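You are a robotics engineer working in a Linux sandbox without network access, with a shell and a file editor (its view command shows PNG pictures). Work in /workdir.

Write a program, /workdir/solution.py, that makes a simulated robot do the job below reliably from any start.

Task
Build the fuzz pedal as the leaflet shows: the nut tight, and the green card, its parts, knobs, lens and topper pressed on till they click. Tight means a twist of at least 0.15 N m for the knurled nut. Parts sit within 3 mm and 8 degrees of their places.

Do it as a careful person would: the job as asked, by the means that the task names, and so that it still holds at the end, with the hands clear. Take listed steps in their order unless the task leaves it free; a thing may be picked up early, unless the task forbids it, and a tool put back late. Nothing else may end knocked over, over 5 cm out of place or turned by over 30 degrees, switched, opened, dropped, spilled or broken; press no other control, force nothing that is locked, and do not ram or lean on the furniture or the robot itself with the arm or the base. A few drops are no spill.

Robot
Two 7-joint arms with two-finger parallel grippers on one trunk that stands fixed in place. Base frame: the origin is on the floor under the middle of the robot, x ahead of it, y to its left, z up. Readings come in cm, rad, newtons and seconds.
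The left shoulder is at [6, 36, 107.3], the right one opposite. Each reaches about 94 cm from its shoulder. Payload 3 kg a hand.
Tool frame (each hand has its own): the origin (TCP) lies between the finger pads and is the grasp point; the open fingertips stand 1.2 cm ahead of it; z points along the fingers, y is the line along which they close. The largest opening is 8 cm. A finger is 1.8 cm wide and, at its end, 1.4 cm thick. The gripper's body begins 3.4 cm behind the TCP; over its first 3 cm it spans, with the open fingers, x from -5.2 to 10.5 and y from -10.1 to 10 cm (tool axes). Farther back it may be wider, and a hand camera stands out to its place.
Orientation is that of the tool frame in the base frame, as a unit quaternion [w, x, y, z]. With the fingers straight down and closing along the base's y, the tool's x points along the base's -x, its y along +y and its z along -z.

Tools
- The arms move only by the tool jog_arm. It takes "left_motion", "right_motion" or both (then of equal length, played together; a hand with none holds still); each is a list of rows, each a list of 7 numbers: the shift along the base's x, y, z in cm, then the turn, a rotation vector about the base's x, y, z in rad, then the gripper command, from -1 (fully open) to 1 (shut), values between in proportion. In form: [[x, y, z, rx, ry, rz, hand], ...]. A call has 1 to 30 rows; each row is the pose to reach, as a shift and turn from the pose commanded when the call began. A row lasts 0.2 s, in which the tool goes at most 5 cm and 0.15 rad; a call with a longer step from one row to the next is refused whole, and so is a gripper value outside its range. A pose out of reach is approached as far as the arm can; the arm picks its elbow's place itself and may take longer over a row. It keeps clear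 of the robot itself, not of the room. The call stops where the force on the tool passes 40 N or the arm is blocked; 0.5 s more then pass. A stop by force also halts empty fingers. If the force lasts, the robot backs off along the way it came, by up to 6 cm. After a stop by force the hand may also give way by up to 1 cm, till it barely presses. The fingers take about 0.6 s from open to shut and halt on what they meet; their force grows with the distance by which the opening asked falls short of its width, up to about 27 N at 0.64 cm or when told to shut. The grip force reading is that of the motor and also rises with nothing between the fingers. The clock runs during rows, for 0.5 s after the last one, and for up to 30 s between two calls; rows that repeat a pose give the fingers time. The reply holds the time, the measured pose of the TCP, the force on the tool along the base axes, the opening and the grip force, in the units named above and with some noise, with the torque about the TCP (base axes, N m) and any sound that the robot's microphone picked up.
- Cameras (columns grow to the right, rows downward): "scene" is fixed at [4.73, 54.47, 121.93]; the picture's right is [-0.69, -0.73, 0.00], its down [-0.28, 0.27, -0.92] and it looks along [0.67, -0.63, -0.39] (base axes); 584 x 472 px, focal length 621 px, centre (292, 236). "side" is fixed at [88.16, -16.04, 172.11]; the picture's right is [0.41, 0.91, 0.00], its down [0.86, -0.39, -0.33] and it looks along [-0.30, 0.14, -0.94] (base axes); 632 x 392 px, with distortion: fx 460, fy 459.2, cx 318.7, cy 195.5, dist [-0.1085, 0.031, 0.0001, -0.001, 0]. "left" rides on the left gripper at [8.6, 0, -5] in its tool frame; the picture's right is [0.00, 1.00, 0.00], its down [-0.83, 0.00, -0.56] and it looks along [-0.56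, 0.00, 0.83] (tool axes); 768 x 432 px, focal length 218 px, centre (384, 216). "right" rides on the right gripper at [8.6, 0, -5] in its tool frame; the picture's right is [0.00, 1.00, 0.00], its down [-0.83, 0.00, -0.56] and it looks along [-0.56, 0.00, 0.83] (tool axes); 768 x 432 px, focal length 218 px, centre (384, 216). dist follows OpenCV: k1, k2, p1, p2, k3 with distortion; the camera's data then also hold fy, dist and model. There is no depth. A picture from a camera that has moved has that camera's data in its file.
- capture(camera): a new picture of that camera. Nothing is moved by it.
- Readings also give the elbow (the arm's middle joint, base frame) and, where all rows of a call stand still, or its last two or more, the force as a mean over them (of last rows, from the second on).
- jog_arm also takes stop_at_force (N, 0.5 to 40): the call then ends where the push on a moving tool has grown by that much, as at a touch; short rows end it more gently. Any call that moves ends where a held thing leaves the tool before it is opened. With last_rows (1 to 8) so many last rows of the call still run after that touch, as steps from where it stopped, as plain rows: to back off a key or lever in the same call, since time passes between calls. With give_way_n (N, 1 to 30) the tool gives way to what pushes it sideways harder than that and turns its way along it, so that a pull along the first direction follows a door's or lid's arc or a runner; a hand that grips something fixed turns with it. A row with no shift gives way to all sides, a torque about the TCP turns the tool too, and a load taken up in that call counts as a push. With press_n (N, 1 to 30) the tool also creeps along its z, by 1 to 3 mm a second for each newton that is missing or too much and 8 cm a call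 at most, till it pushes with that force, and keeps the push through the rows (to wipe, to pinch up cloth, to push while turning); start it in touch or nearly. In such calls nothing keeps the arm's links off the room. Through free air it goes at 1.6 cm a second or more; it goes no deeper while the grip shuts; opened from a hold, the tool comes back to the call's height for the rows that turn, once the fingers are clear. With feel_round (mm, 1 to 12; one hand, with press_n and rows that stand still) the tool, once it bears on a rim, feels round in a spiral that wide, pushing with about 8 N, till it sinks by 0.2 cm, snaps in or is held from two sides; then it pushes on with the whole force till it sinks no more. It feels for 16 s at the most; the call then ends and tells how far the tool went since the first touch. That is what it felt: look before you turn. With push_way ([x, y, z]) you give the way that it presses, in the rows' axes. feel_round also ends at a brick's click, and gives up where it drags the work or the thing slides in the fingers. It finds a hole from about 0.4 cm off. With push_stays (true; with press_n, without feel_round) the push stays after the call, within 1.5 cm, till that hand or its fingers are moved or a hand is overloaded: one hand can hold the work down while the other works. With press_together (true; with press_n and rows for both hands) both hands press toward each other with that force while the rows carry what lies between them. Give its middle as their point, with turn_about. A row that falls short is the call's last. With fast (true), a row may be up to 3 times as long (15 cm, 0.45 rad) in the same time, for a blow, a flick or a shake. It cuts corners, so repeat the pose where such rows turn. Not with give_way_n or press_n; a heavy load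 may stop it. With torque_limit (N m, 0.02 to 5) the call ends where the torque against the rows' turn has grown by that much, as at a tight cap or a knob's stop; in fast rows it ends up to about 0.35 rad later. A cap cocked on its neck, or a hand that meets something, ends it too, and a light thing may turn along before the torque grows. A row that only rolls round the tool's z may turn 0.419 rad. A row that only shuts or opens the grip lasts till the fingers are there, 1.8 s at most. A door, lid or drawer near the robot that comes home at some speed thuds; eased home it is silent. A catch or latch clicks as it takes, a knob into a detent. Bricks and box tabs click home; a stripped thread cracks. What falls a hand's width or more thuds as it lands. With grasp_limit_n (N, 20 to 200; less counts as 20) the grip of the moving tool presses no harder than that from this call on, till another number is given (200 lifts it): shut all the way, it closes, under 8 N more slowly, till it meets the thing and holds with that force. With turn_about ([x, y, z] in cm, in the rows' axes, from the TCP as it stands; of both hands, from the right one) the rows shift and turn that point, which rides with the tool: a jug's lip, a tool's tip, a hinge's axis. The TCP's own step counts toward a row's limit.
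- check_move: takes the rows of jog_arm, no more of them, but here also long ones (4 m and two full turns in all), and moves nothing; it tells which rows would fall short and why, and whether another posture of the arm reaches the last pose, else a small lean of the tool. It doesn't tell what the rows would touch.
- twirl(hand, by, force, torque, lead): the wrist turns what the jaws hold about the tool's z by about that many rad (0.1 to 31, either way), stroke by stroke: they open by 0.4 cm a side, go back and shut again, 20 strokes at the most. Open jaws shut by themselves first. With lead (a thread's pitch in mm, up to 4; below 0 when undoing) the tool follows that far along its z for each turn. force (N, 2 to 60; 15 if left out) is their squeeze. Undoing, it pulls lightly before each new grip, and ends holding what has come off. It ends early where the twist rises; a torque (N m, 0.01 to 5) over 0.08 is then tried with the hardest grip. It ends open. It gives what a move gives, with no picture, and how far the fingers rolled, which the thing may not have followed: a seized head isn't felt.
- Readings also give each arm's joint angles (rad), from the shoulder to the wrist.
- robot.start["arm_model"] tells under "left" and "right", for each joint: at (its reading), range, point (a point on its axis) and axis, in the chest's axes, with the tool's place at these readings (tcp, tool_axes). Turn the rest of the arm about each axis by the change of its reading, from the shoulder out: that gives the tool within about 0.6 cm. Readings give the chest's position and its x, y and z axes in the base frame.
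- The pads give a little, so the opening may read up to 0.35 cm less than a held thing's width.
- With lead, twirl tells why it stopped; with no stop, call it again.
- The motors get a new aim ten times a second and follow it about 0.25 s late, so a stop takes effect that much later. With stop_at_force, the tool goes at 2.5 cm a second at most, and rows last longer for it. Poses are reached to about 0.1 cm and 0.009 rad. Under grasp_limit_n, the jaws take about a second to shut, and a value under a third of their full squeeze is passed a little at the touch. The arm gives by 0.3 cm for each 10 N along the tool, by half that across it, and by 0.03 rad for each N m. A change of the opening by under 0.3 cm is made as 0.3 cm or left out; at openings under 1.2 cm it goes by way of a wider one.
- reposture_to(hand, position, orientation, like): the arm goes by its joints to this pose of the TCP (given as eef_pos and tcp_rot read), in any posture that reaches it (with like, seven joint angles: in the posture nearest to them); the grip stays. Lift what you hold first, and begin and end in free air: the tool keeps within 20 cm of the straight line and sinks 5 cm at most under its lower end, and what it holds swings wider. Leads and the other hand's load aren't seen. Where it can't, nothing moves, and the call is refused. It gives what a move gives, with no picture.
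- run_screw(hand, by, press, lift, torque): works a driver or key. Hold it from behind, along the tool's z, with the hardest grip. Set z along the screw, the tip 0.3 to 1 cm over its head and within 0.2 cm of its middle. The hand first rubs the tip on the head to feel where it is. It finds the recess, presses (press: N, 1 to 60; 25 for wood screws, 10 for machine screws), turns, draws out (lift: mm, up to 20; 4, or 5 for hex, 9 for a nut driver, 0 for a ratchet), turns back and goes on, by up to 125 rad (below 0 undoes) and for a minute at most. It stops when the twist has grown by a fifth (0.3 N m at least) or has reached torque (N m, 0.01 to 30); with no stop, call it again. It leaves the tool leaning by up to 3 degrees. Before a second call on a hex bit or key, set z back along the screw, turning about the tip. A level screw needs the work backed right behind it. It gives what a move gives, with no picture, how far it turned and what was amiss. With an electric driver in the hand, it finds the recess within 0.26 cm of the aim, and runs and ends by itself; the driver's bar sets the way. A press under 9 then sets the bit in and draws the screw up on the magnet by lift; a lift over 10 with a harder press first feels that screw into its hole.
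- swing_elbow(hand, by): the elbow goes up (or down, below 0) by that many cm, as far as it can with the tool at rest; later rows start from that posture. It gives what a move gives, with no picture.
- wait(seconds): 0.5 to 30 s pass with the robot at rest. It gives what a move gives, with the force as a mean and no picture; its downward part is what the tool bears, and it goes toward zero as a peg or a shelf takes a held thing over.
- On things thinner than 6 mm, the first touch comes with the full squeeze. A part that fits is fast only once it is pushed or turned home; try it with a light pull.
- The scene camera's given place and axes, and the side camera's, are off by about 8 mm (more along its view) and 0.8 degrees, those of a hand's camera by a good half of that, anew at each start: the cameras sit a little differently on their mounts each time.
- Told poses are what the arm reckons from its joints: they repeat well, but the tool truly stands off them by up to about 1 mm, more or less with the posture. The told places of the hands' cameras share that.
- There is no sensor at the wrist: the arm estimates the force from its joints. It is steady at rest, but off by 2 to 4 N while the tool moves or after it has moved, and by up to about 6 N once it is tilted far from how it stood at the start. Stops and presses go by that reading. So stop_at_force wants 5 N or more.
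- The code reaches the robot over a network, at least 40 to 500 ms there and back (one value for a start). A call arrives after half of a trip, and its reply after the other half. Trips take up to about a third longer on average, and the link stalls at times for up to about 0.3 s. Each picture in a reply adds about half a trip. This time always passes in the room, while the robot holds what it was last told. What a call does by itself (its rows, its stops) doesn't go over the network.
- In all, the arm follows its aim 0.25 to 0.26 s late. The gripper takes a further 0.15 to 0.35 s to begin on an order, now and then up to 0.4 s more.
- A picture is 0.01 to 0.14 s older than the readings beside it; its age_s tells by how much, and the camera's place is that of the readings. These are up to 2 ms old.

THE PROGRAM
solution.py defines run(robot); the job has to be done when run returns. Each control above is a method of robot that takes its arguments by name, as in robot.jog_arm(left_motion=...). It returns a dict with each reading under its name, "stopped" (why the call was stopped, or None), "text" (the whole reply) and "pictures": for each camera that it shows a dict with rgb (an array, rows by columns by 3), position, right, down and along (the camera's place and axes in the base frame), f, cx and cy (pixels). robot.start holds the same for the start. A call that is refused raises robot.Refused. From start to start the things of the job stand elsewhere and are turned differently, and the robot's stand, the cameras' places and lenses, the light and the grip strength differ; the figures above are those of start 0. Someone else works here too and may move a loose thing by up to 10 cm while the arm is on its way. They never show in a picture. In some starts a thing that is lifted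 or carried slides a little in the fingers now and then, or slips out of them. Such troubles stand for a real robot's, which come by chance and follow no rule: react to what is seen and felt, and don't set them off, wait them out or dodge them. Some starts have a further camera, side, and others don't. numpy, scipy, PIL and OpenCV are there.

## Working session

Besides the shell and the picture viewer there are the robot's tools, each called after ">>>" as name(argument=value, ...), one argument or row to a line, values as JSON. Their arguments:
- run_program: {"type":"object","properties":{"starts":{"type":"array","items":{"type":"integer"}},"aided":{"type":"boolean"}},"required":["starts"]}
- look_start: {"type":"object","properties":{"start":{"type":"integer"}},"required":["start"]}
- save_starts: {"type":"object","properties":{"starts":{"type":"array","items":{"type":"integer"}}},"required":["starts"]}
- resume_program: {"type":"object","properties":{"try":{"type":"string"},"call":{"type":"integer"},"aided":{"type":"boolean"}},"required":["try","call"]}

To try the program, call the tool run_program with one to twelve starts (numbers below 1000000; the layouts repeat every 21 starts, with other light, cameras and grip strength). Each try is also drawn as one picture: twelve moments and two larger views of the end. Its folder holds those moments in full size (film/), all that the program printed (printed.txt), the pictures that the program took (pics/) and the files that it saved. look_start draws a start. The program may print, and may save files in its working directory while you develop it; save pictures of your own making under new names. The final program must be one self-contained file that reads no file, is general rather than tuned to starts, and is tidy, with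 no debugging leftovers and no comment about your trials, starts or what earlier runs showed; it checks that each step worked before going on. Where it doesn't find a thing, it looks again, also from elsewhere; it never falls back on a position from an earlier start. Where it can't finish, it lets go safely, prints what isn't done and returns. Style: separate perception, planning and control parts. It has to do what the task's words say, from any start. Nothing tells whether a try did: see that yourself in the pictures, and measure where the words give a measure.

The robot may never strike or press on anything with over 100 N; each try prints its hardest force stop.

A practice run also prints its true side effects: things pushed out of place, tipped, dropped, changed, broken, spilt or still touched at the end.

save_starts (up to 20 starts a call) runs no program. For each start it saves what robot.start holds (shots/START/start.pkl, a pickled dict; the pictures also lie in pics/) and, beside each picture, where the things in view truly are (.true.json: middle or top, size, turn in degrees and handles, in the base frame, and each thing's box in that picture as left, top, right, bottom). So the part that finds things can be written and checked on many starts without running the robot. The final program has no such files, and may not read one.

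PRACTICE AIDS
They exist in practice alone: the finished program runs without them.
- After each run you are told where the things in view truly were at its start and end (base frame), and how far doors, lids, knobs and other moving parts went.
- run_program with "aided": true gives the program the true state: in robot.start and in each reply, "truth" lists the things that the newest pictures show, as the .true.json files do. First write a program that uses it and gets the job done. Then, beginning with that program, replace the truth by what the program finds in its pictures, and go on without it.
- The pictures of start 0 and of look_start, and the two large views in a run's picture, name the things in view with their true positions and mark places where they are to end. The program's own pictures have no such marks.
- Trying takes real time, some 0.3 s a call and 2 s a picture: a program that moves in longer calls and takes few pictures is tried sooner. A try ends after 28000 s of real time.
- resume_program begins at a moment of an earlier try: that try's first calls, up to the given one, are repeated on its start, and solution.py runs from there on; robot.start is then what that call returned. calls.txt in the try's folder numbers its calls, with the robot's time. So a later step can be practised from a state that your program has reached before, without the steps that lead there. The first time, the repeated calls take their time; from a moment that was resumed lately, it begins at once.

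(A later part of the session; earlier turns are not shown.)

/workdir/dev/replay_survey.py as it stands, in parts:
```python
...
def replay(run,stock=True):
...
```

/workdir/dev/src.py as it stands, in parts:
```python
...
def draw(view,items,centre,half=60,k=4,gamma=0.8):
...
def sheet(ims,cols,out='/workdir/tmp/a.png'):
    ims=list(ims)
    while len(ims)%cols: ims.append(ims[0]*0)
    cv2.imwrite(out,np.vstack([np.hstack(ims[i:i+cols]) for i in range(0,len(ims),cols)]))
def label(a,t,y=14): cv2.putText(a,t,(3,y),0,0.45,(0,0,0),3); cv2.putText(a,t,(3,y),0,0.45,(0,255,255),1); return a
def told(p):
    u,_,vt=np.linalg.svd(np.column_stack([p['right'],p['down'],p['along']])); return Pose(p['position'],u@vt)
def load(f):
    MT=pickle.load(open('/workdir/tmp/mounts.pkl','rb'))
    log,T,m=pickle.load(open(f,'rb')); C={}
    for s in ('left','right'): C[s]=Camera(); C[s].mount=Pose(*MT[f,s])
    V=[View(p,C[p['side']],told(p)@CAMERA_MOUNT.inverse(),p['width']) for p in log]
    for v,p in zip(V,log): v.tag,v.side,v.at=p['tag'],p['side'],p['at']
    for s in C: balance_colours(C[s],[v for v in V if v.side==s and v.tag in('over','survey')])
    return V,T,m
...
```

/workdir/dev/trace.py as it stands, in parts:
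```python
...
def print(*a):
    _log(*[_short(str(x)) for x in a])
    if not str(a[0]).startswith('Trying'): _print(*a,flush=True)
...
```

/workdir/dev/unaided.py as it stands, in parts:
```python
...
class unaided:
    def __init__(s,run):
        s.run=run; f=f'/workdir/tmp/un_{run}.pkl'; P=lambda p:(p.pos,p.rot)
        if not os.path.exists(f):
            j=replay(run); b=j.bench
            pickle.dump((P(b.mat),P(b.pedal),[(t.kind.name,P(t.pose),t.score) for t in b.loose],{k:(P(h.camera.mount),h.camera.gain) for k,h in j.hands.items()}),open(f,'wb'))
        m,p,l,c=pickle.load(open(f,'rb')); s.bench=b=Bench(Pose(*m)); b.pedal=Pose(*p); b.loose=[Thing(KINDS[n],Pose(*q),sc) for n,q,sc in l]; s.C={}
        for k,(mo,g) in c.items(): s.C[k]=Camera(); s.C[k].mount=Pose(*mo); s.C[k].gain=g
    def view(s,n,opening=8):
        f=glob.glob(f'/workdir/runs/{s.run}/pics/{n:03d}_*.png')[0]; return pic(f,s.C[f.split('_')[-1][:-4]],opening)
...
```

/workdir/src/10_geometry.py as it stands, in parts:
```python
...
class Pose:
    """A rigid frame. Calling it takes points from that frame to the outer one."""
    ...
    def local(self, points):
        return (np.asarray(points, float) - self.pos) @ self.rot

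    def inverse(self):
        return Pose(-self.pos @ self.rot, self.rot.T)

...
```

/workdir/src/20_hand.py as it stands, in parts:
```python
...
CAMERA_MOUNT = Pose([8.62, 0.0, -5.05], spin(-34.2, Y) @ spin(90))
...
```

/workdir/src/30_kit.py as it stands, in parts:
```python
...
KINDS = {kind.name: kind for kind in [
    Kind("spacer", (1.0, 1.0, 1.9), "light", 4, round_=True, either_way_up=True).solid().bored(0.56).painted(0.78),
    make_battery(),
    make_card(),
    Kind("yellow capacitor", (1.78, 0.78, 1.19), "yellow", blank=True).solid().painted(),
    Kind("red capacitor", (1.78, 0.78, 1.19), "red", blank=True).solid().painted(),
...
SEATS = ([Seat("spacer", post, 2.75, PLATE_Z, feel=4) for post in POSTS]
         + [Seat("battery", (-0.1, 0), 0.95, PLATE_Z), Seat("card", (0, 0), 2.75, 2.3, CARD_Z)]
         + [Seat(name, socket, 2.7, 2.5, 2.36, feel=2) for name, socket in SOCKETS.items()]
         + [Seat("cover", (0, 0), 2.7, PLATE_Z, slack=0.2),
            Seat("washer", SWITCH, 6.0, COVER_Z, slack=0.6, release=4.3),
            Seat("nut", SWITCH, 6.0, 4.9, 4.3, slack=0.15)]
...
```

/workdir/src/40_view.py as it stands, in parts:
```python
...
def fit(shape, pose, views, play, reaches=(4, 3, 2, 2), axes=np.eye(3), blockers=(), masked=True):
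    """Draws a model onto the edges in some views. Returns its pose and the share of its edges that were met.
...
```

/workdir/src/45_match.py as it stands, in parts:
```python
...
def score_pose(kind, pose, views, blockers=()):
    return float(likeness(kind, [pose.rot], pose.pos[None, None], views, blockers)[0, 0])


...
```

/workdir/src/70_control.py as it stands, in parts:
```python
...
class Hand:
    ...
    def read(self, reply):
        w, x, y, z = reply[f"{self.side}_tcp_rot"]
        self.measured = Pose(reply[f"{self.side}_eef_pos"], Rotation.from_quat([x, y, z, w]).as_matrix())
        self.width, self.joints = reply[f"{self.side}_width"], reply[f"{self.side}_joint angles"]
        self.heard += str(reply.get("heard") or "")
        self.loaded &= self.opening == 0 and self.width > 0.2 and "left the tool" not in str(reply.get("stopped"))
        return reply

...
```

```bash
cd /workdir && sed -n 1,258p src/40_view.py; cat src/50_bench.py
```

```text
# ---------------------------------------------------------------------------
# Perception: pictures, and models fitted to them
# ---------------------------------------------------------------------------

def blur(image, sigma):
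    return cv2.GaussianBlur(image, (0, 0), sigma)


def pick_pixels(image, uv):
    """The image at pixel positions of any shape; zero outside. Bytes count from nought to one."""
    count, width = uv.size // 2, 1024
    places = np.zeros((count // width + 1, width, 2), np.float32)
    places.reshape(-1, 2)[:count] = uv.reshape(-1, 2)
    values = cv2.remap(image, places, None, cv2.INTER_LINEAR)
    values = values.reshape(-1, *image.shape[2:])[:count].reshape(uv.shape[:-1] + image.shape[2:])
    return values / np.float32(255) if image.dtype == np.uint8 else values


def ramp(x, low, high):
    return np.clip((x - low) / (high - low), 0, 1)


def doubled(normals):
    """Directions as double angles, which makes opposite ones equal."""
    return np.stack([normals[..., 0] ** 2 - normals[..., 1] ** 2, 2 * normals[..., 0] * normals[..., 1]], -1)


def tint_map(image, name):
    """How much each pixel of a colour-balanced image looks like a named colour, in light or in shade."""
    r, g, b = cv2.split(image)
    top = np.maximum(np.maximum(r, g), b)
    scale = top + 0.06
    return {"red": lambda: ramp((r - g - 1.2 * np.abs(g - b)) / scale, 0.2, 0.4),
            "orange": lambda: ramp(np.minimum(r - g, 1.8 * (g - b)) / scale, 0.2, 0.3),
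            "yellow": lambda: ramp((g - b - 0.8 * np.abs(r - g)) / scale, 0.14, 0.28),
            "green": lambda: ramp((g - np.maximum(r, b)) / scale, 0.08, 0.22),
            "blue": lambda: ramp(np.minimum(b - g, 1.5 * (g - r)) / scale, 0.05, 0.14),
            "navy": lambda: ramp((g - r) / scale, 0.17, 0.23) * ramp((b - g) / scale, 0.1, 0.18),
            "black": lambda: ramp(top, 0.5, 0.36) * ramp(np.abs(b - r) / scale, 0.32, 0.2),
            "light": lambda: ramp(top, 0.22, 0.42) * ramp(np.ptp(image, axis=2) / scale, 0.36, 0.2)}[name]()


class Camera:
    """What has been learned about a hand camera: where it sits on the hand, and its colour balance."""

    def __init__(self):
        self.mount = CAMERA_MOUNT
        self.gain = np.full(3, 1 / 190, np.float32)


class View:
    """A picture from a hand camera, with the hand's pose and opening."""

    def __init__(self, picture, camera, hand, opening):
        self.picture, self.camera, self.hand, self.opening = picture, camera, hand, opening
        self.raw, self.focal, self.centre = picture["rgb"], picture["f"], np.array([picture["cx"], picture["cy"]]) - 0.5
        self.eye, self.tints = hand @ camera.mount, {}

    def renewed(self, hand=None):
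        """The same picture under the camera's present calibration, optionally with the hand put elsewhere."""
        return View(self.picture, self.camera, hand or self.hand, self.opening)

    def project(self, points):
        q = self.eye.local(points)
        return q[..., :2] / np.maximum(q[..., 2:], 0.05) * self.focal + self.centre

    def on_level(self, uv, z):
        """Where the rays through some pixels meet a level plane."""
        rays = lifted((uv - self.centre) / self.focal, 1.0) @ self.eye.rot.T
        return self.eye.pos + rays * (z - self.eye.pos[2]) / np.minimum(rays[:, 2:], -0.1)

    def scale(self, point):
        """Pixels per cm at a point."""
        return self.focal / max(self.eye.local(point)[2], 1.0)

    @cached_property
    def image(self):
        return blur(self.raw.astype(np.float32) * self.camera.gain, 0.7)

    @cached_property
    def clear(self):
        """Full where the hand itself does not fill the picture."""
        mask = np.zeros(self.raw.shape[:2], np.uint8)
        mask[3:-3, 3:-3] = 255
        rings = [cut_corners(cut) for cut in FINGER_CUTS]
        for first, second in zip(rings, rings[1:]):
            for corners in both_fingers(np.vstack([first, second]), self.opening):
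                cv2.fillConvexPoly(mask, cv2.convexHull(self.project(self.hand(corners)).round().astype(np.int32)), 0)
        mask[int(self.project(self.hand(BODY_EDGE))[:, 1].min()) - 2:] = 0
        return cv2.erode(mask, np.ones((3, 3), np.uint8))

    def sees(self, points):
        return pick_pixels(self.clear, self.project(points)) > 0.99

    @cached_property
    def edges(self):
        """Per pixel, the edge's direction as a double angle; its length is near one on the crest of a clear edge."""
        level = np.sqrt(self.image + 0.02)
        gx, gy = cv2.Sobel(level, -1, 1, 0, scale=0.125), cv2.Sobel(level, -1, 0, 1, scale=0.125)
        xx, yy, xy = (gx * gx).sum(2), (gy * gy).sum(2), (gx * gy).sum(2)
        norm = 1.6 * blur(xx + yy, 1.8) + 0.018 ** 2
        return np.dstack([(xx - yy) / norm, 2 * xy / norm])

    @cached_property
    def soft_edges(self):
        return 1.3 * blur(self.edges, 1.0)

    @cached_property
    def speckle(self):
        """High where edges of several directions lie close together, as round a small thing; zero along a line."""
        edges = self.edges * (self.clear[..., None] > 0)
        return blur(np.linalg.norm(edges, axis=2), 5.0) - np.linalg.norm(blur(edges, 5.0), axis=2)

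    def tint(self, name):
        if name not in self.tints:
            self.tints[name] = (255 * tint_map(self.image, name)).round().astype(np.uint8)
        return self.tints[name]

    def edge_normals(self, points, tangents):
        uv = self.project(points)
        along = unit(self.project(points + 0.01 * tangents) - uv + 1e-9)
        return uv, along[..., ::-1] * [1, -1]

    def nearest_edges(self, uv, normals, reach):
        """For each pixel position, the offset along its normal to the clearest edge near by, and a trust in it."""
        steps = np.arange(-reach - 1, reach + 1.01, 0.5)
        profile = pick_pixels(self.image, uv[:, None] + normals[:, None] * steps[:, None])
        slope = np.linalg.norm(profile[:, 2:] - profile[:, :-2], axis=2)
        left, middle, right = slope[:, :-2], slope[:, 1:-1], slope[:, 2:]
        noise = 0.025 + 0.045 * np.sqrt(profile.mean((1, 2)))[:, None]
        trust = (middle >= np.maximum(left, right)) * middle ** 2 / (middle ** 2 + noise ** 2)
        best = (trust * middle ** 0.3 * np.exp(-0.5 * (steps[2:-2] / (0.8 * reach)) ** 2)).argmax(1)
        at = np.arange(len(uv)), best
        bend = np.minimum(left[at] - 2 * middle[at] + right[at], -1e-6)
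        return steps[2:-2][best] + np.clip(0.25 * (left[at] - right[at]) / bend, -0.5, 0.5), trust[at]


def visible_samples(shape, pose, view, blockers=(), masked=True):
    """Points and tangents of the edges that a view should show."""
    eye = pose.local(view.eye.pos)
    samples = shape.facing(eye)
    keep = np.ones(len(samples), bool)
    if len(shape.planes) > 1:
        keep &= ~shape.hides(eye, samples[:, :3])
    points = pose(samples[:, :3])
    for other, where in blockers:
        keep &= ~other.hides(where.local(view.eye.pos), where.local(points), -0.05)
    if masked:
        keep &= view.sees(points)
    return points[keep], samples[keep, 3:6] @ pose.rot.T


def measure_edges(shape, pose, view, reach, blockers=(), masked=True):
    """For each visible sample: its point, how its picture moves with it, the offset to the edge found, and a trust."""
    points, tangents = visible_samples(shape, pose, view, blockers, masked)
    uv, normals = view.edge_normals(points, tangents)
    q = view.eye.local(points)
    pull = np.column_stack([normals, -(normals * q[:, :2]).sum(1) / q[:, 2]]) * view.focal / q[:, 2:]
    return (points, pull @ view.eye.rot.T, *view.nearest_edges(uv, normals, reach))


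def robust_step(rows, offsets, trusts, reach, play, moved):
    """The change that best explains the offsets, outliers aside, and the share of the edges that it meets."""
    rows, offsets, trusts = np.vstack(rows), np.concatenate(offsets), np.concatenate(trusts)
    step, width = np.zeros(len(play)), 0.3 * reach
    for _ in range(5):
        weights = 0.3 * trusts / (1 + ((offsets - rows @ step) / width) ** 2) ** 1.5 / width ** 2
        step = np.linalg.solve(rows.T @ (rows * weights[:, None]) + np.diag(play ** -2),
                               rows.T @ (weights * offsets) - moved / play ** 2)
    return step, float(np.sum(trusts * np.exp(-0.5 * ((offsets - rows @ step) / 0.8) ** 2)) / (len(trusts) + 1))


def fit(shape, pose, views, play, reaches=(4, 3, 2, 2), axes=np.eye(3), blockers=(), masked=True):
    """Draws a model onto the edges in some views. Returns its pose and the share of its edges that were met.

    play holds how far the pose may be off: three shifts (cm) along the axes and three turns (degrees) about them.
    shape may be a function of the view.
    """
    play = np.concatenate([play[:3], np.radians(play[3:])]) + 1e-6
    moved, met = np.zeros(6), 0.0
    for reach in reaches:
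        points, pulls, offsets, trusts = zip(*(
            measure_edges(shape(view) if callable(shape) else shape, pose, view, reach, blockers, masked)
            for view in views))
        rows = [np.hstack([pull @ axes, np.cross(p - pose.pos, pull) @ axes]) for p, pull in zip(points, pulls)]
        step, met = robust_step(rows, offsets, trusts, reach, play, moved)
        moved += step
        pose = Pose(pose.pos + axes @ step[:3], turn(axes @ step[3:]) @ pose.rot)
    return pose, met


def edge_scores(shape, pose, shifts, view, field, masked=True):
    """How well a field of edges follows the model when it is moved by each of the shifts."""
    points, tangents = visible_samples(shape, pose, view, masked=masked)
    directions = doubled(view.edge_normals(points, tangents)[1])
    return (pick_pixels(field, view.project(points + shifts[:, None])) * directions).sum((1, 2)) / (len(points) + 1)


def grid(radius, step, axes=(X, Y)):
    ticks = np.arange(-round(radius / step), round(radius / step) + 1) * step
    shifts = np.array(list(product(ticks, repeat=len(axes)))) @ np.array(axes)
    return shifts[np.linalg.norm(shifts, axis=1) <= radius + step / 2]


def calibrate_mount(camera, views):
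    """Finds where the camera truly sits, from the fingers in its pictures. Returns the share of their edges met."""
    camera.mount = CAMERA_MOUNT
    views = [view.renewed(Pose()) for view in views]

    def fingers(view):
        return hand_edges(round(view.opening, 2))

    shifts = grid(1.1, 0.12, (X, Y, Z))
    score = sum(edge_scores(fingers(v), Pose(), shifts, v, blur(v.edges, 2.0), masked=False)
                for v in views[::max(1, len(views) // 4)])
    starts = []
    for shift in shifts[np.argsort(-score)[:150]]:
        if len(starts) < 4 and all(np.linalg.norm(shift - other) > 0.25 for other in starts):
            starts.append(shift)
    pose, met = max((fit(fingers, Pose(shift), views, (1, 1, 1, 0.6, 0.6, 0.6), (6, 5, 4, 3, 2, 2), masked=False)
                     for shift in starts), key=lambda result: result[1])
    camera.mount = pose.inverse() @ CAMERA_MOUNT
    return met


def refine_mount(camera, views, solids):
    """Refines the camera's place on the hand by the fingers and by things that stand level at known heights."""
    play = np.array([0.5, 0.5, 0.5, 0.02, 0.02, 0.02] + [0.5, 0.5, 0.05] * len(solids))
    shapes, poses = map(list, zip(*solids))
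    moved = np.zeros(len(play))
    for reach in (5, 4, 3, 2, 2):
        rows, offsets, trusts = [], [], []
        for view in views:
            view.eye = view.hand @ camera.mount
            for i, (shape, pose) in enumerate([*zip(shapes, poses), (hand_edges(round(view.opening, 2)), view.hand)]):
                on_bench = i < len(solids)
                others = [solid for j, solid in enumerate(zip(shapes, poses)) if j != i and on_bench]
                points, pull, offset, trust = measure_edges(shape, pose, view, reach, others, masked=on_bench)
                row = np.zeros((len(points), len(play)))
                row[:, :6] = -np.hstack([pull @ view.hand.rot, np.cross(points - view.eye.pos, pull) @ view.hand.rot])
                if on_bench:
                    turning = np.cross(points - pose.pos, pull)[:, 2]
                    row[:, 6 + 3 * i:9 + 3 * i] = np.column_stack([pull[:, :2], turning])
                rows.append(row)
                offsets.append(offset)
                trusts.append(trust)
        step, _ = robust_step(rows, offsets, trusts, reach, play, moved)
        moved += step
        camera.mount = Pose(camera.mount.pos + step[:3], turn(step[3:6]) @ camera.mount.rot)
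        poses = [Pose(pose.pos + [dx, dy, 0], turn(angle * Z) @ pose.rot)
                 for pose, (dx, dy, angle) in zip(poses, step[6:].reshape(-1, 3))]


def balance_colours(camera, views):
    """Scales the camera's colours so that the well-lit grey bench reads one in each of them."""
    pixels = np.vstack([view.raw[view.clear > 0][::23] for view in views]).astype(np.float32)
    pixels = pixels[(np.ptp(pixels, axis=1) < 0.25 * pixels.max(1)) & (pixels.max(1) < 252)]
    camera.gain = 1 / np.median(pixels[pixels.sum(1) > np.percentile(pixels.sum(1), 45)], axis=0)
def top_view(views, image_of, points):
    """The weighted mean, over the views that see them, of some picture's values at points; and the weight."""
    total, weight = np.zeros((2, *points.shape[:-1]), np.float32)
    for view in views:
        uv = view.project(points)
        trust = pick_pixels(view.clear, uv) * (15 / np.linalg.norm(points - view.eye.pos, axis=-1)) ** 3
        total += trust * pick_pixels(image_of(view), uv)
        weight += trust
    return total / (weight + 1e-3), weight


def ring_cue(views, points, kind):
    """How well the edges at each point, at the height of a standing tube's top, form that top's rings."""
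    samples = kind.shape.samples
    samples = samples[(samples[:, 2] > kind.half - 0.01) & (samples[:, 12] == 0)][::2]
    total, weight = np.zeros((2, *points.shape[:-1]), np.float32)
    for view in views:
        trust = view.sees(points) * (15 / np.linalg.norm(points - view.eye.pos, axis=-1)) ** 3
        near = trust > 0.2
        for sample in samples:
            uv, n = view.edge_normals(points[near] + sample[:3] * [1, 1, 0], sample[3:6])
            total[near] += trust[near] * (pick_pixels(view.soft_edges, uv) * doubled(n)).sum(1)
        weight += trust * near * len(samples)
    return total / (weight + 0.1)


def peaks(values, floor, apart):
    """Rows and columns of the local maxima above a floor, the highest first."""
    size = 2 * apart + 1
    found = np.argwhere((values >= cv2.dilate(values, np.ones((size, size), np.uint8))) & (values > floor))
    kept = []
    for cell in found[np.argsort(-values[tuple(found.T)])]:
        if all(np.abs(cell - other).max() > apart for other in kept):
            kept.append(cell)
    return kept


def find_mat(views):
    """The blue mat's pose and how well it matched, from views taken high above the bench."""
    step, best = 0.5, (-np.inf, None)
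    ticks = np.arange(-60, 60, step)
    plane = np.stack(np.broadcast_arrays(ticks[:, None], ticks[None, :], 0.0), -1)
    for yaw in range(-20, 21, 4):
        points = Pose([60, 0, MAT_Z], spin(yaw))(plane)
        blue, weight = top_view(views, lambda view: view.tint("blue"), points)
        votes = (blue - 0.35) * (weight > 0.005)
        inner, outer = (cv2.boxFilter(votes, -1, tuple(int(n) | 1 for n in size[::-1] / step), normalize=False,
                                      borderType=cv2.BORDER_CONSTANT) for size in (MAT_SIZE, MAT_SIZE + 4))
        score = (inner - 2 * (outer - inner)) * step ** 2 / MAT_SIZE.prod()
        if score.max() > best[0]:
            best = score.max(), Pose(points[np.unravel_index(score.argmax(), score.shape)], spin(yaw))
    return fit(MAT, best[1], views, (1, 1, 0, 0, 0, 3), (8, 6, 4, 3))[0], best[0]


class Bench:
    """What is known to stand where."""

    def __init__(self, mat):
        self.mat = self.pedal = mat
        self.loose, self.fitted = [], []
        self.phantoms = []  # sightings that came to nothing

    def solids(self, but=None):
        """Shape and pose of everything known."""
        return ([(MAT, self.mat), (NEST, self.pedal)] + [(t.kind.shape, self.pedal @ t.pose) for t in self.fitted]
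                + [(t.kind.shape, t.pose) for t in self.loose if t is not but])

    def large_solids(self, kind):
        """What a part of this kind may stand on or hide behind."""
        return ([(MAT, self.mat), (NEST, self.pedal)] + [(t.kind.shape, self.pedal @ t.pose) for t in self.fitted]
                + [(t.kind.shape, t.pose) for t in self.loose if t.kind.large and t.kind is not kind])

    def relief(self, solids, centre, reach, cell=0.05):
        relief = Relief(centre, reach, cell)
        for shape, pose in solids:
            relief.add(shape, pose)
        return relief

    def missing(self, kind):
        return kind.count - sum(thing.kind is kind for thing in self.loose + self.fitted)

    def nearest(self, kind):
        """Of the loose parts of a kind, the one nearest to the pedal; one that was seen clearly goes first."""
        return min((thing for thing in self.loose if thing.kind is kind), default=None,
                   key=lambda thing: np.linalg.norm(thing.pose.pos - self.pedal.pos) - 40 * min(thing.score, SURE))

    def at_pedal(self, point):
        return np.all(np.abs(self.pedal.local(point)[:2]) < NEST_SIZE / 2 + 0.4)

    def locate_pedal(self, views, play=0.3):
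        """Measures the pedal anew by whatever of it is built; with several views, also seeks it further off."""
        shape = Shape().joined(NEST, Pose())
        for thing in self.fitted:
            shape.joined(thing.kind.shape, thing.pose, edges=thing.kind.large)
        blockers = [(t.kind.shape, t.pose) for t in self.loose if np.linalg.norm(t.pose.pos - self.pedal.pos) < 15]

        def measured(start):
            return fit(shape, start, views, (play, play, 0.03, 0.1, 0.1, 5 * play), (5, 4, 3, 2, 2), blockers=blockers)

        pose, met = measured(self.pedal)
        if len(views) > 1:
            shifts = grid(2.5, 0.1)
            scores = sum(edge_scores(shape, pose, shifts, view, view.soft_edges) * view.scale(pose.pos)
                         for view in views)
            other, other_met = measured(pose.shifted(shifts[scores.argmax()]))
            if other_met > max(met + 0.05, 0.5):
                pose, met = other, other_met
        if met > 0.3:
            self.pedal = Pose([*pose.pos[:2], MAT_Z], spin(pose.yaw))
            self.mat = Pose(self.pedal.pos, self.mat.rot)

    def nearest_views(self, point, views):
        views = [view for view in views if view.sees(np.array([[*point[:2], MAT_Z + 0.5]]))[0]]
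        return sorted(views, key=lambda view: np.linalg.norm(view.eye.pos - point))[:4]

    def match(self, kind, near, views, radius=0.7, turns=None):
        """Looks for a part round a point."""
        views = self.nearest_views(near, views)
        if not views:
            return Thing(kind, Pose(near), -1.0)
        solids = self.large_solids(kind)
        offset, flat, leaning = self.mat.local(near)[:2], turns or resting_turns(kind), []
        if turns is None and np.all(np.abs(offset) < MAT_SIZE / 2 + kind.radius + radius / 2):
            for axis in np.flatnonzero(np.abs(offset) > MAT_SIZE / 2 - 0.3 - radius):
                leaning += leaning_turns(kind, flat, self.mat.rot[:, axis] * np.sign(offset[axis]))
        scene = near, radius, views, self.relief(solids, near, kind.radius + radius + 1), solids
        found = [match_part(kind, flat, *scene)]
        if leaning:
            found.append(match_part(kind, leaning, *scene, leans=True, on_step=True))
        return max(found, key=lambda thing: thing.score)

    def match_tipped(self, seen, views):
        """Looks for a part, of which there is a poor sighting, leaning on something that has no model."""
        kind, near, solids = seen.kind, seen.pose.pos, self.large_solids(seen.kind)
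        turns, ground = tipped_turns(levelled(kind, seen.pose.rot)), self.relief(solids, near, kind.radius + 2)
        tipped = match_part(kind, turns, near, 0.8, views, ground, solids, leans=True)
        return Thing(kind, tipped.pose, tipped.score - 0.12)

    def match_about(self, kind, near, views):
        """Looks for a small part round a rough place, and further on if a weak match lies at the rim of the search."""
        radius = 0.8 if kind.radius < 2 else 1.4
        found = [self.match(kind, near, views, radius)]
        if FAINT < found[0].score < CLEAR and np.linalg.norm((found[0].pose.pos - near)[:2]) > 0.7 * radius:
            found.append(self.match(kind, found[0].pose.pos, views, radius))
        return max(found, key=lambda thing: thing.score)

    def match_large(self, kind, near, yaw, views, radius):
        """Looks for the card or the cover round a point: level, and where that fits badly, at any attitude."""
        turns = [spin(yaw + half + more) for half in (0, 180) for more in range(-12, 13, 3)]
        found = [self.match(kind, near, views, radius, turns)]
        if found[0].score < CLEAR:
            found += match_tumbled(kind, near, self.nearest_views(near, views), self.large_solids(kind))
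        return max(found, key=lambda thing: thing.score)

    def recognise(self, thing, views, seat):
        """The part as the views show it near its last known pose, or on its seat; what does not show is kept."""
        kind, solids = thing.kind, self.large_solids(thing.kind)
        starts = [(thing.pose, (0.15, 0.15, 0.02, 0, 0, 5))]
        if np.linalg.norm(self.pedal.local(thing.pose.pos)[:2] - seat.place) < 0.8:
            rot = levelled(kind, thing.pose.rot)
            starts = [(Pose(self.pedal(seat.pose(height).pos), rot), (0.1, 0.1, 0.1, 2, 2, 5))
                      for height in (seat.rest, seat.entry, seat.home or seat.rest)]
        if kind.large and thing.pose.tilt > 2:
            starts.append((thing.pose, (0.3, 0.3, 0.3, 3, 3, 3)))
        poses = [fit(kind.shape, pose, views, play, blockers=solids)[0] for pose, play in starts]
        found = [Thing(kind, pose, score_pose(kind, pose, views, solids) + 0.03 + 0.15 * thing.sank) for pose in poses]
        if kind.large:
            found.append(self.match_large(kind, thing.pose.pos, thing.pose.yaw, views, 0.8))
        else:
            found += [self.match(kind, thing.pose.pos, views, radius) for radius in {0.8, max(0.8, kind.radius - 0.7)}]
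        best = max(found, key=lambda seen: seen.score)
        if best.score < SURE and not kind.large:
            best = max(best, self.match_tipped(best, views), key=lambda seen: seen.score)
        pose = Pose(best.pose.pos, kind.twin(best.pose.rot, thing.pose.rot))
        return Thing(kind, READERS[kind.name](pose, views) if kind.name in READERS else pose, best.score)

    def discount(self, seen, views):
        """Marks a sighting down if another kind of part of the same colour, not yet fitted, explains it better."""
        for kind in KINDS.values():
            alike = kind is not seen.kind and kind.tint == seen.kind.tint and not (kind.large or seen.kind.large)
            if alike and sum(thing.kind is kind for thing in self.fitted) < kind.count:
                lead = self.match(kind, seen.pose.pos, views, 0.8).score - seen.score
                if lead > 0:
                    seen.score = min(seen.score, LIKELY) - lead

    def distrust(self, thing):
        """Notes a setback with a part. One that has never been certain may be something else."""
        thing.setbacks += 1
        if thing.setbacks % 2 == 0 and not (thing.certain or thing.kind.large):
            self.loose.remove(thing)
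            self.phantoms.append(thing)

    def search_area(self):
        """Points over the part of the bench where the kit may lie, each a little above what it would lie on."""
        step = 0.2
        plane = self.mat(np.stack(np.broadcast_arrays(np.arange(-13.0, DESK_X, step)[:, None],
                                                      np.arange(-44, 48, step)[None, :], 0.0), -1))
        plane[..., 2] = self.relief(self.large_solids(None), self.mat.pos, np.array([30, 55]), step).at(plane)
        return plane

    def find_large(self, kind, views):
        """The card or the cover, found as the largest patch of its colour."""
        points = self.search_area()
        points[..., 2] = MAT_Z + max(1.0, kind.size[2])
        patch = top_view(views, lambda view: view.tint(kind.tint), points)[0] > 0.6
        patch &= self.mat.local(points)[..., 0] < LEAFLET_X[1]
        patch = cv2.morphologyEx(patch.astype(np.uint8), cv2.MORPH_CLOSE, np.ones((5, 5), np.uint8))
        _, labels, stats, _ = cv2.connectedComponentsWithStats(patch)
        found = [Thing(kind, self.mat, -1.0)]
        for index in np.argsort(-stats[1:, cv2.CC_STAT_AREA])[:2] + 1:
            if stats[index, cv2.CC_STAT_AREA] > 300:
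                middle, sides, angle = cv2.minAreaRect(points[labels == index][:, :2].astype(np.float32))
                yaw = angle + 90 * (sides[1] > sides[0])
                found.append(self.match_large(kind, np.array([*middle, MAT_Z]), yaw, views, 1.4))
        return max(found, key=lambda thing: thing.score)

    def sightings(self, kinds, views, far):
        """Every likely part of these kinds in the views, the likeliest first; far adds the desk beside the leaflet."""
        points = self.search_area() + 0.7 * Z
        speckle, weight = top_view(views, lambda view: view.speckle, points)
        x, y, z = np.moveaxis(self.mat.local(points), -1, 0)
        bare = blur(z, 3) < z.min() + 0.05
        free = (weight > 0.1) & ((x < LEAFLET_X[1]) | far & bare & ((y < LEAFLET_Y[0]) | (y > LEAFLET_Y[1])))
        for pose, size in [(t.pose, t.kind.size) for t in self.loose]:
            free &= (np.abs(pose.local(points)) > size / 2 + 0.2)[..., :2 if pose.tilt < 45 else 3].any(-1)
        found = []
        for kind in kinds:
            tint = top_view(views, lambda view: view.tint("navy" if "navy" in kind.probes else kind.tint), points)[0]
            spread = 1.5 * min(kind.size[:2].prod() ** 0.5, 2.6)
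            cues = [0.3 * (blur(tint, spread) - blur(tint, 2.2 * spread)), blur(speckle * ramp(tint, 0.1, 0.5), spread)]
            if kind.round and kind.either_way_up:
                cues.append(0.3 * ring_cue(views, points + (kind.size[2] - 0.7) * Z, kind))
            places = []
            for cue in cues:
                for cell in peaks(cue * free, 0.02, 4)[:2 * kind.count + 6]:
                    if all(np.linalg.norm(points[tuple(cell)] - other) > 0.45 for other in places):
                        places.append(points[tuple(cell)])
            found += [self.match_about(kind, place, views) for place in places]
        for thing in found:  # the edges of the pedal, and of the things behind the mat, can look like anything
            thing.score -= 0.12 * (self.at_pedal(thing.pose.pos) or self.mat.local(thing.pose.pos)[0] > LEAFLET_X[1])
        return sorted(found, key=lambda thing: -thing.score)

    def take_stock(self, views, kinds, least=0.15, rejected=(), far=False):
        """Adds the parts of these kinds that the views show and that are not yet accounted for."""
        kinds = [kind for kind in kinds if self.missing(kind) > 0]
        for kind in kinds:
            if kind.large:
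                thing = self.find_large(kind, views)
                if thing.score > least:
                    self.loose.append(thing)
        small = [kind for kind in kinds if not kind.large]
        for thing in self.sightings(small, views, far) if small else ():
            taken = [t.pose.pos for t in [*self.loose, *self.phantoms, *rejected]]
            taken += [self.pedal(t.pose.pos) for t in self.fitted]
            if thing.score > least and self.missing(thing.kind) > 0 and all(
                    np.linalg.norm(thing.pose.pos - other) > 0.85 for other in taken):
                self.loose.append(thing)
```

```bash
cd /workdir && cat > dev/t_held.py <<'EOF'
# python3 dev/t_held.py RUNPREFIX..: how the held ring parts match their expected pose in the pre-insertion pictures
exec(open('/workdir/dev/unaided.py').read())
import json
out=[]
for pre in sys.argv[1:]:
  for d in sorted(glob.glob(f'/workdir/runs/{pre}_start*')):
    run=d.split('/')[-1]
    try: U=unaided(run)
    except Exception as e: print(run,'ERR',e); continue
    fs=sorted([f for f in glob.glob(d+'/pics/*.json') if f.endswith(('left.json','right.json')) and not f.split('/')[-1].startswith('000')],key=lambda f:int(f.split('/')[-1].split('_')[0]))
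    k=0
    for f in fs[14:]:
        tool=told(json.load(open(f)))@CAMERA_MOUNT.inverse(); n=int(f.split('/')[-1].split('_')[0])
        c=[]
        for i,seat in enumerate(SEATS):
            pose=U.bench.pedal@seat.pose(seat.entry+1.5); l=tool.local(pose.pos)
            if abs(l[1])<0.35 and abs(l[0])<1.0 and -0.8<l[2]<1.5 and i in (k-1,k,k+1): c.append((i,seat,pose))
        if not c: continue
        res=[]
        for i,seat,pose in c:
            kind=seat.kind; w=np.ptp(pose(kind.skin)@tool.rot[:,1]); v=U.view(n,w-0.1)
            p,met=fit(kind.shape,pose,[v],(0.15,0.15,0.05,3,3,5)); res.append((score_pose(kind,p,[v]),met,i,seat,pose,p))
        s,met,i,seat,pose,p=max(res,key=lambda r:r[0]); k=i+1
        out.append((run,n,seat.kind.name,s,met,(pose.pos,pose.rot),(p.pos,p.rot)))
    print(run,' '.join(f'{o[2][:4]}:{o[3]:.2f}/{o[4]:.2f}' for o in out if o[0]==run),flush=True)
pickle.dump(out,open('/workdir/tmp/held.pkl','wb'))
EOF
ls shots | tr '\n' ' '; ls tmp/un_*; sed -n 1,40p dev/replay_survey.py
```

```text
0 1 10 101 105 107 11 12 13 136 14 15 16 17 18 19 2 20 21 22 23 24 25 26 27 28 29 3 30 31 32 33 34 35 36 37 38 39 4 5 6 7 8 9 tmp/un_043_start154.pkl
tmp/un_044_start163.pkl
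# python3 dev/replay_survey.py 033_start107 : runs Job.survey on a run's saved pictures
exec(open('/workdir/dev/src.py').read())
import os,json
def survey_pics(run):
    d=f'/workdir/runs/{run}'
    fs=sorted([f for f in glob.glob(d+'/pics/*.png') if f.endswith(('left.png','right.png')) and not f.split('/')[-1].startswith('000')],key=lambda f:int(f.split('/')[-1].split('_')[0]))
    if os.path.exists(d+'/views.pkl') and len((vs:=pickle.load(open(d+'/views.pkl','rb')))[0])>3:
        n=pickle.load(open(d+'/state_0.pkl','rb'))['n']
        return [(v[1],f,v[2],Pose(*v[3])) for v,f in zip(vs,fs) if v[0]<=n]
    st=pickle.load(open('/workdir/shots/%s/start.pkl'%run.split('start')[1],'rb')); out=[]; M={}
    for s in SHOULDERS:
        w,x,y,z=st[s+'_tcp_rot']; M[s]=Pose(st[s+'_eef_pos'],Rotation.from_quat([x,y,z,w]).as_matrix()).inverse()@told(st['pictures'][s])
    for f in fs[:14]:
        s=f.split('_')[-1][:-4]; k=sum(o[0]==s for o in out); out.append((s,f,8.0 if k<4 else 3.0,told(json.load(open(f[:-4]+'.json')))@M[s].inverse()))
    return out
def replay(run,stock=True):
    job=object.__new__(Job); todo=survey_pics(run); job.seen=[]
    class H:
        def __init__(s,side): s.side,s.camera=side,Camera()
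        def travel(s,*a): pass
        def look(s):
            x=next(x for x in todo if x[0]==s.side); todo.remove(x); v=pic(x[1],s.camera,x[2],(x[3].pos,x[3].rot)); job.seen.append(v); return v
    job.hands={s:H(s) for s in SHOULDERS}; job.park=lambda h:None; job.under_way=None
    job.sweep=lambda side:[job.hands[side].look() for x in list(todo) if x[0]==side]
    old=Bench.sightings
    if not stock: Bench.sightings=lambda *a:[]
    job.survey(); Bench.sightings=old; return job
if __name__=='__main__':
    for name in ('calibrate_mount','find_mat','fit'):
        def w(f,name):
            def g(*a,**k):
                r=f(*a,**k)
                if name=='calibrate_mount': print(name,round(r,2),a[0].mount.pos-CAMERA_MOUNT.pos)
                elif name=='find_mat' or a[0] is MAT: print(name,r[0].pos,round(r[0].yaw,2),round(r[1],2))
                return r
            return g
        globals()[name]=w(globals()[name],name)
    lp=Bench.locate_pedal
    def _lp(b,*a): r=lp(b,*a); print('pedal',b.pedal.pos,round(b.pedal.yaw,2),round(r,2)); return r
    Bench.locate_pedal=_lp
```

```bash
cd /workdir && python3 - <<'EOF'
s=open('dev/unaided.py').read()
s=s.replace("def __init__(s,run):\n        s.run=run; f=f'/workdir/tmp/un_{run}.pkl'","def __init__(s,run,stock=True):\n        s.run=run; f=f'/workdir/tmp/un{\"\" if stock else 0}_{run}.pkl'").replace("j=replay(run);","j=replay(run,stock);")
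open('dev/unaided.py','w').write(s)
s=open('dev/t_held.py').read().replace("U=unaided(run)","U=unaided(run,False)")
open('dev/t_held.py','w').write(s)
EOF
time python3 dev/t_held.py 044 043 2>&1 | tail -20
```

```text
044_start156 spac:0.10/0.63 spac:0.35/0.75 spac:0.34/0.77 spac:0.59/0.80 batt:0.08/0.54 card:0.43/0.64 red :0.48/0.64 yell:0.17/0.66 chip:0.28/0.53 cove:0.62/0.71 wash:0.69/0.72 nut:0.75/0.83 knob:0.89/0.75 knob:0.73/0.73 knob:0.67/0.76 knob:0.35/0.66 topp:0.59/0.72 lens:0.02/0.62
044_start158 spac:-0.12/0.54 spac:-0.03/0.59 spac:-0.08/0.57 spac:0.48/0.86 batt:0.79/0.56 card:0.57/0.64 red :0.73/0.78 yell:0.09/0.64 yell:-0.40/0.30 chip:-0.03/0.47 cove:0.68/0.63 wash:-0.12/0.31 nut:0.88/0.89 knob:0.72/0.57 knob:0.78/0.87 knob:0.16/0.29 topp:0.57/0.62 lens:-0.32/0.09
044_start160 spac:-0.13/0.57 spac:0.00/0.67 spac:0.23/0.74 spac:0.28/0.82 batt:0.65/0.51 card:0.47/0.65 red :0.68/0.84 yell:0.07/0.73 chip:0.73/0.78 cove:0.67/0.69 wash:0.16/0.48 nut:0.83/0.86 knob:0.79/0.69 knob:0.66/0.70 knob:0.52/0.65 topp:0.68/0.77 lens:-0.04/0.57
044_start161 spac:0.19/0.64 spac:0.07/0.59 spac:0.19/0.68 spac:0.27/0.79 batt:0.22/0.59 card:0.50/0.63 red :0.46/0.68 red :0.39/0.62 yell:0.14/0.62 chip:0.46/0.51 cove:0.56/0.68 wash:0.48/0.69 nut:0.72/0.77 knob:0.43/0.71 knob:0.72/0.57 topp:0.71/0.76 lens:-0.25/0.10
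044_start162 spac:-0.01/0.31 spac:0.22/0.72 spac:0.04/0.63 spac:0.40/0.84 batt:-0.23/0.45 card:0.33/0.49 red :0.45/0.59 yell:0.19/0.69 yell:0.08/0.70 chip:0.37/0.57 cove:0.66/0.71 wash:0.44/0.71 nut:0.71/0.79 knob:0.87/0.65 knob:0.61/0.56 knob:0.34/0.50 topp:0.54/0.66 lens:-0.05/0.55
044_start163 spac:-0.06/0.28 spac:-0.06/0.34 spac:0.30/0.56 spac:0.29/0.68 batt:0.23/0.52 card:0.41/0.56 red :0.63/0.62 yell:0.11/0.59 chip:0.58/0.50 cove:0.64/0.66 wash:-0.06/0.34 wash:-0.16/0.25 nut:0.66/0.72 knob:0.44/0.69 knob:0.51/0.66 knob:0.16/0.62 topp:0.53/0.52 lens:-0.26/0.17
044_start175 spac:0.44/0.74 spac:0.38/0.81 spac:-0.21/0.23 spac:0.27/0.68 batt:0.54/0.43 card:0.44/0.61 red :0.25/0.44 yell:0.04/0.56 yell:0.12/0.63 chip:0.54/0.61 cove:0.48/0.72 wash:0.68/0.71 nut:0.71/0.77 knob:0.38/0.65 knob:0.51/0.52 knob:0.50/0.54 topp:0.52/0.77 lens:0.20/0.62
044_start176 spac:0.51/0.81 spac:0.20/0.71 spac:0.24/0.76 spac:0.19/0.58 batt:-0.03/0.75 card:0.41/0.67 red :0.71/0.79 red :0.62/0.72 yell:0.32/0.70 yell:0.27/0.76 chip:0.55/0.64 cove:0.67/0.71 wash:0.19/0.35 nut:0.06/0.24 knob:0.76/0.70 knob:0.49/0.71 knob:0.52/0.67 topp:0.62/0.72 lens:0.08/0.65
043_start150 spac:0.29/0.71 spac:0.19/0.65 spac:0.16/0.63 spac:0.48/0.75 batt:0.58/0.53 card:0.48/0.66 red :-0.23/0.06 yell:0.14/0.72 yell:0.06/0.68 chip:0.66/0.55 cove:0.62/0.70 wash:0.18/0.40 nut:0.78/0.84 knob:0.60/0.76 knob:0.74/0.56 knob:0.53/0.64 topp:0.30/0.38 lens:-0.09/0.50
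043_start151 spac:0.17/0.65 spac:0.14/0.76 spac:0.17/0.80 spac:0.02/0.37 batt:-0.09/0.60 card:0.25/0.60 red :0.58/0.70 yell:0.16/0.78 yell:0.10/0.66 chip:0.50/0.48 cove:0.60/0.69 wash:0.19/0.32 nut:0.76/0.79 knob:0.40/0.65 knob:0.54/0.60 knob:0.39/0.50 topp:0.63/0.72 lens:0.01/0.48
043_start152 spac:0.00/0.40 spac:0.10/0.70 spac:0.22/0.68 spac:0.36/0.78 batt:0.16/0.65 card:0.30/0.60 red :0.37/0.47 red :0.44/0.61 yell:0.17/0.60 yell:0.17/0.68 chip:0.04/0.50 cove:0.67/0.73 wash:0.46/0.64 nut:0.69/0.75 knob:0.45/0.68 knob:0.41/0.50 knob:0.64/0.65 topp:0.49/0.53 lens:-0.20/0.22
043_start153 spac:0.68/0.85 spac:0.25/0.66 spac:-0.02/0.50 spac:-0.08/0.61 batt:0.33/0.42 card:0.44/0.68 red :0.03/0.23 yell:-0.01/0.48 chip:0.02/0.66 cove:0.67/0.76 wash:-0.08/0.42 nut:0.81/0.76 knob:0.49/0.60 knob:0.70/0.67 knob:0.37/0.46 topp:0.52/0.55 topp:0.76/0.68 lens:-0.08/0.57
043_start154 spac:0.38/0.78 spac:0.11/0.64 spac:-0.16/0.33 spac:0.35/0.70 batt:0.25/0.60 card:0.18/0.49 red :0.49/0.72 yell:0.16/0.73 chip:0.66/0.66 cove:0.65/0.77 wash:0.66/0.71
043_start155 spac:-0.02/0.30 spac:-0.28/0.23 spac:-0.43/0.15 spac:0.14/0.77 spac:0.46/0.82 batt:-0.18/0.72 card:0.56/0.67 red :0.63/0.72 red :0.43/0.65 yell:-0.36/0.19 yell:0.20/0.48 chip:0.51/0.57 cove:0.60/0.68 wash:0.35/0.77 nut:0.85/0.82 knob:0.17/0.35 knob:0.53/0.66 knob:0.74/0.76 knob:0.46/0.58 topp:0.49/0.66 lens:-0.06/0.54
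043_start168 spac:-0.05/0.54 spac:0.12/0.59 spac:-0.12/0.31 spac:0.29/0.44 batt:0.60/0.52 card:0.09/0.48 red :0.64/0.72 red :0.64/0.80 yell:0.08/0.75 chip:0.45/0.57 cove:0.44/0.58 wash:0.12/0.32 nut:0.82/0.79 knob:0.85/0.67 knob:0.76/0.76 knob:0.70/0.61 topp:0.78/0.80 lens:0.37/0.75
043_start180 spac:0.06/0.35 spac:0.16/0.58 spac:-0.05/0.56 spac:0.42/0.86 batt:0.19/0.74 card:0.67/0.72 red :0.90/0.85 yell:0.11/0.78 yell:0.04/0.71 chip:0.43/0.67 cove:0.12/0.41 wash:0.23/0.46 nut:0.79/0.72 knob:0.74/0.71 knob:0.87/0.64 knob:0.08/0.37 topp:0.90/0.84 lens:-0.05/0.45
real	1m46.413s
user	1m54.562s
sys	0m2.540s
```

```bash
cd /workdir && cat > tmp/t_h2.py <<'EOF'
exec(open('/workdir/dev/unaided.py').read())
out=pickle.load(open('tmp/held.pkl','rb')); ims=[]
for run,n,name,s,met,e,p in out:
    if name==sys.argv[1] and (len(sys.argv)<3 or met<float(sys.argv[2])):
        U=unaided(run,False); v=U.view(n,2.3)
        ims.append(label(draw(v,[(KINDS[name].shape,Pose(*e))],e[0],half=42,k=3),f'{run[-3:]} {n} {s:.2f} {met:.2f}'))
sheet(ims,6)
EOF
python3 tmp/t_h2.py washer
```

```text
(no output)
```

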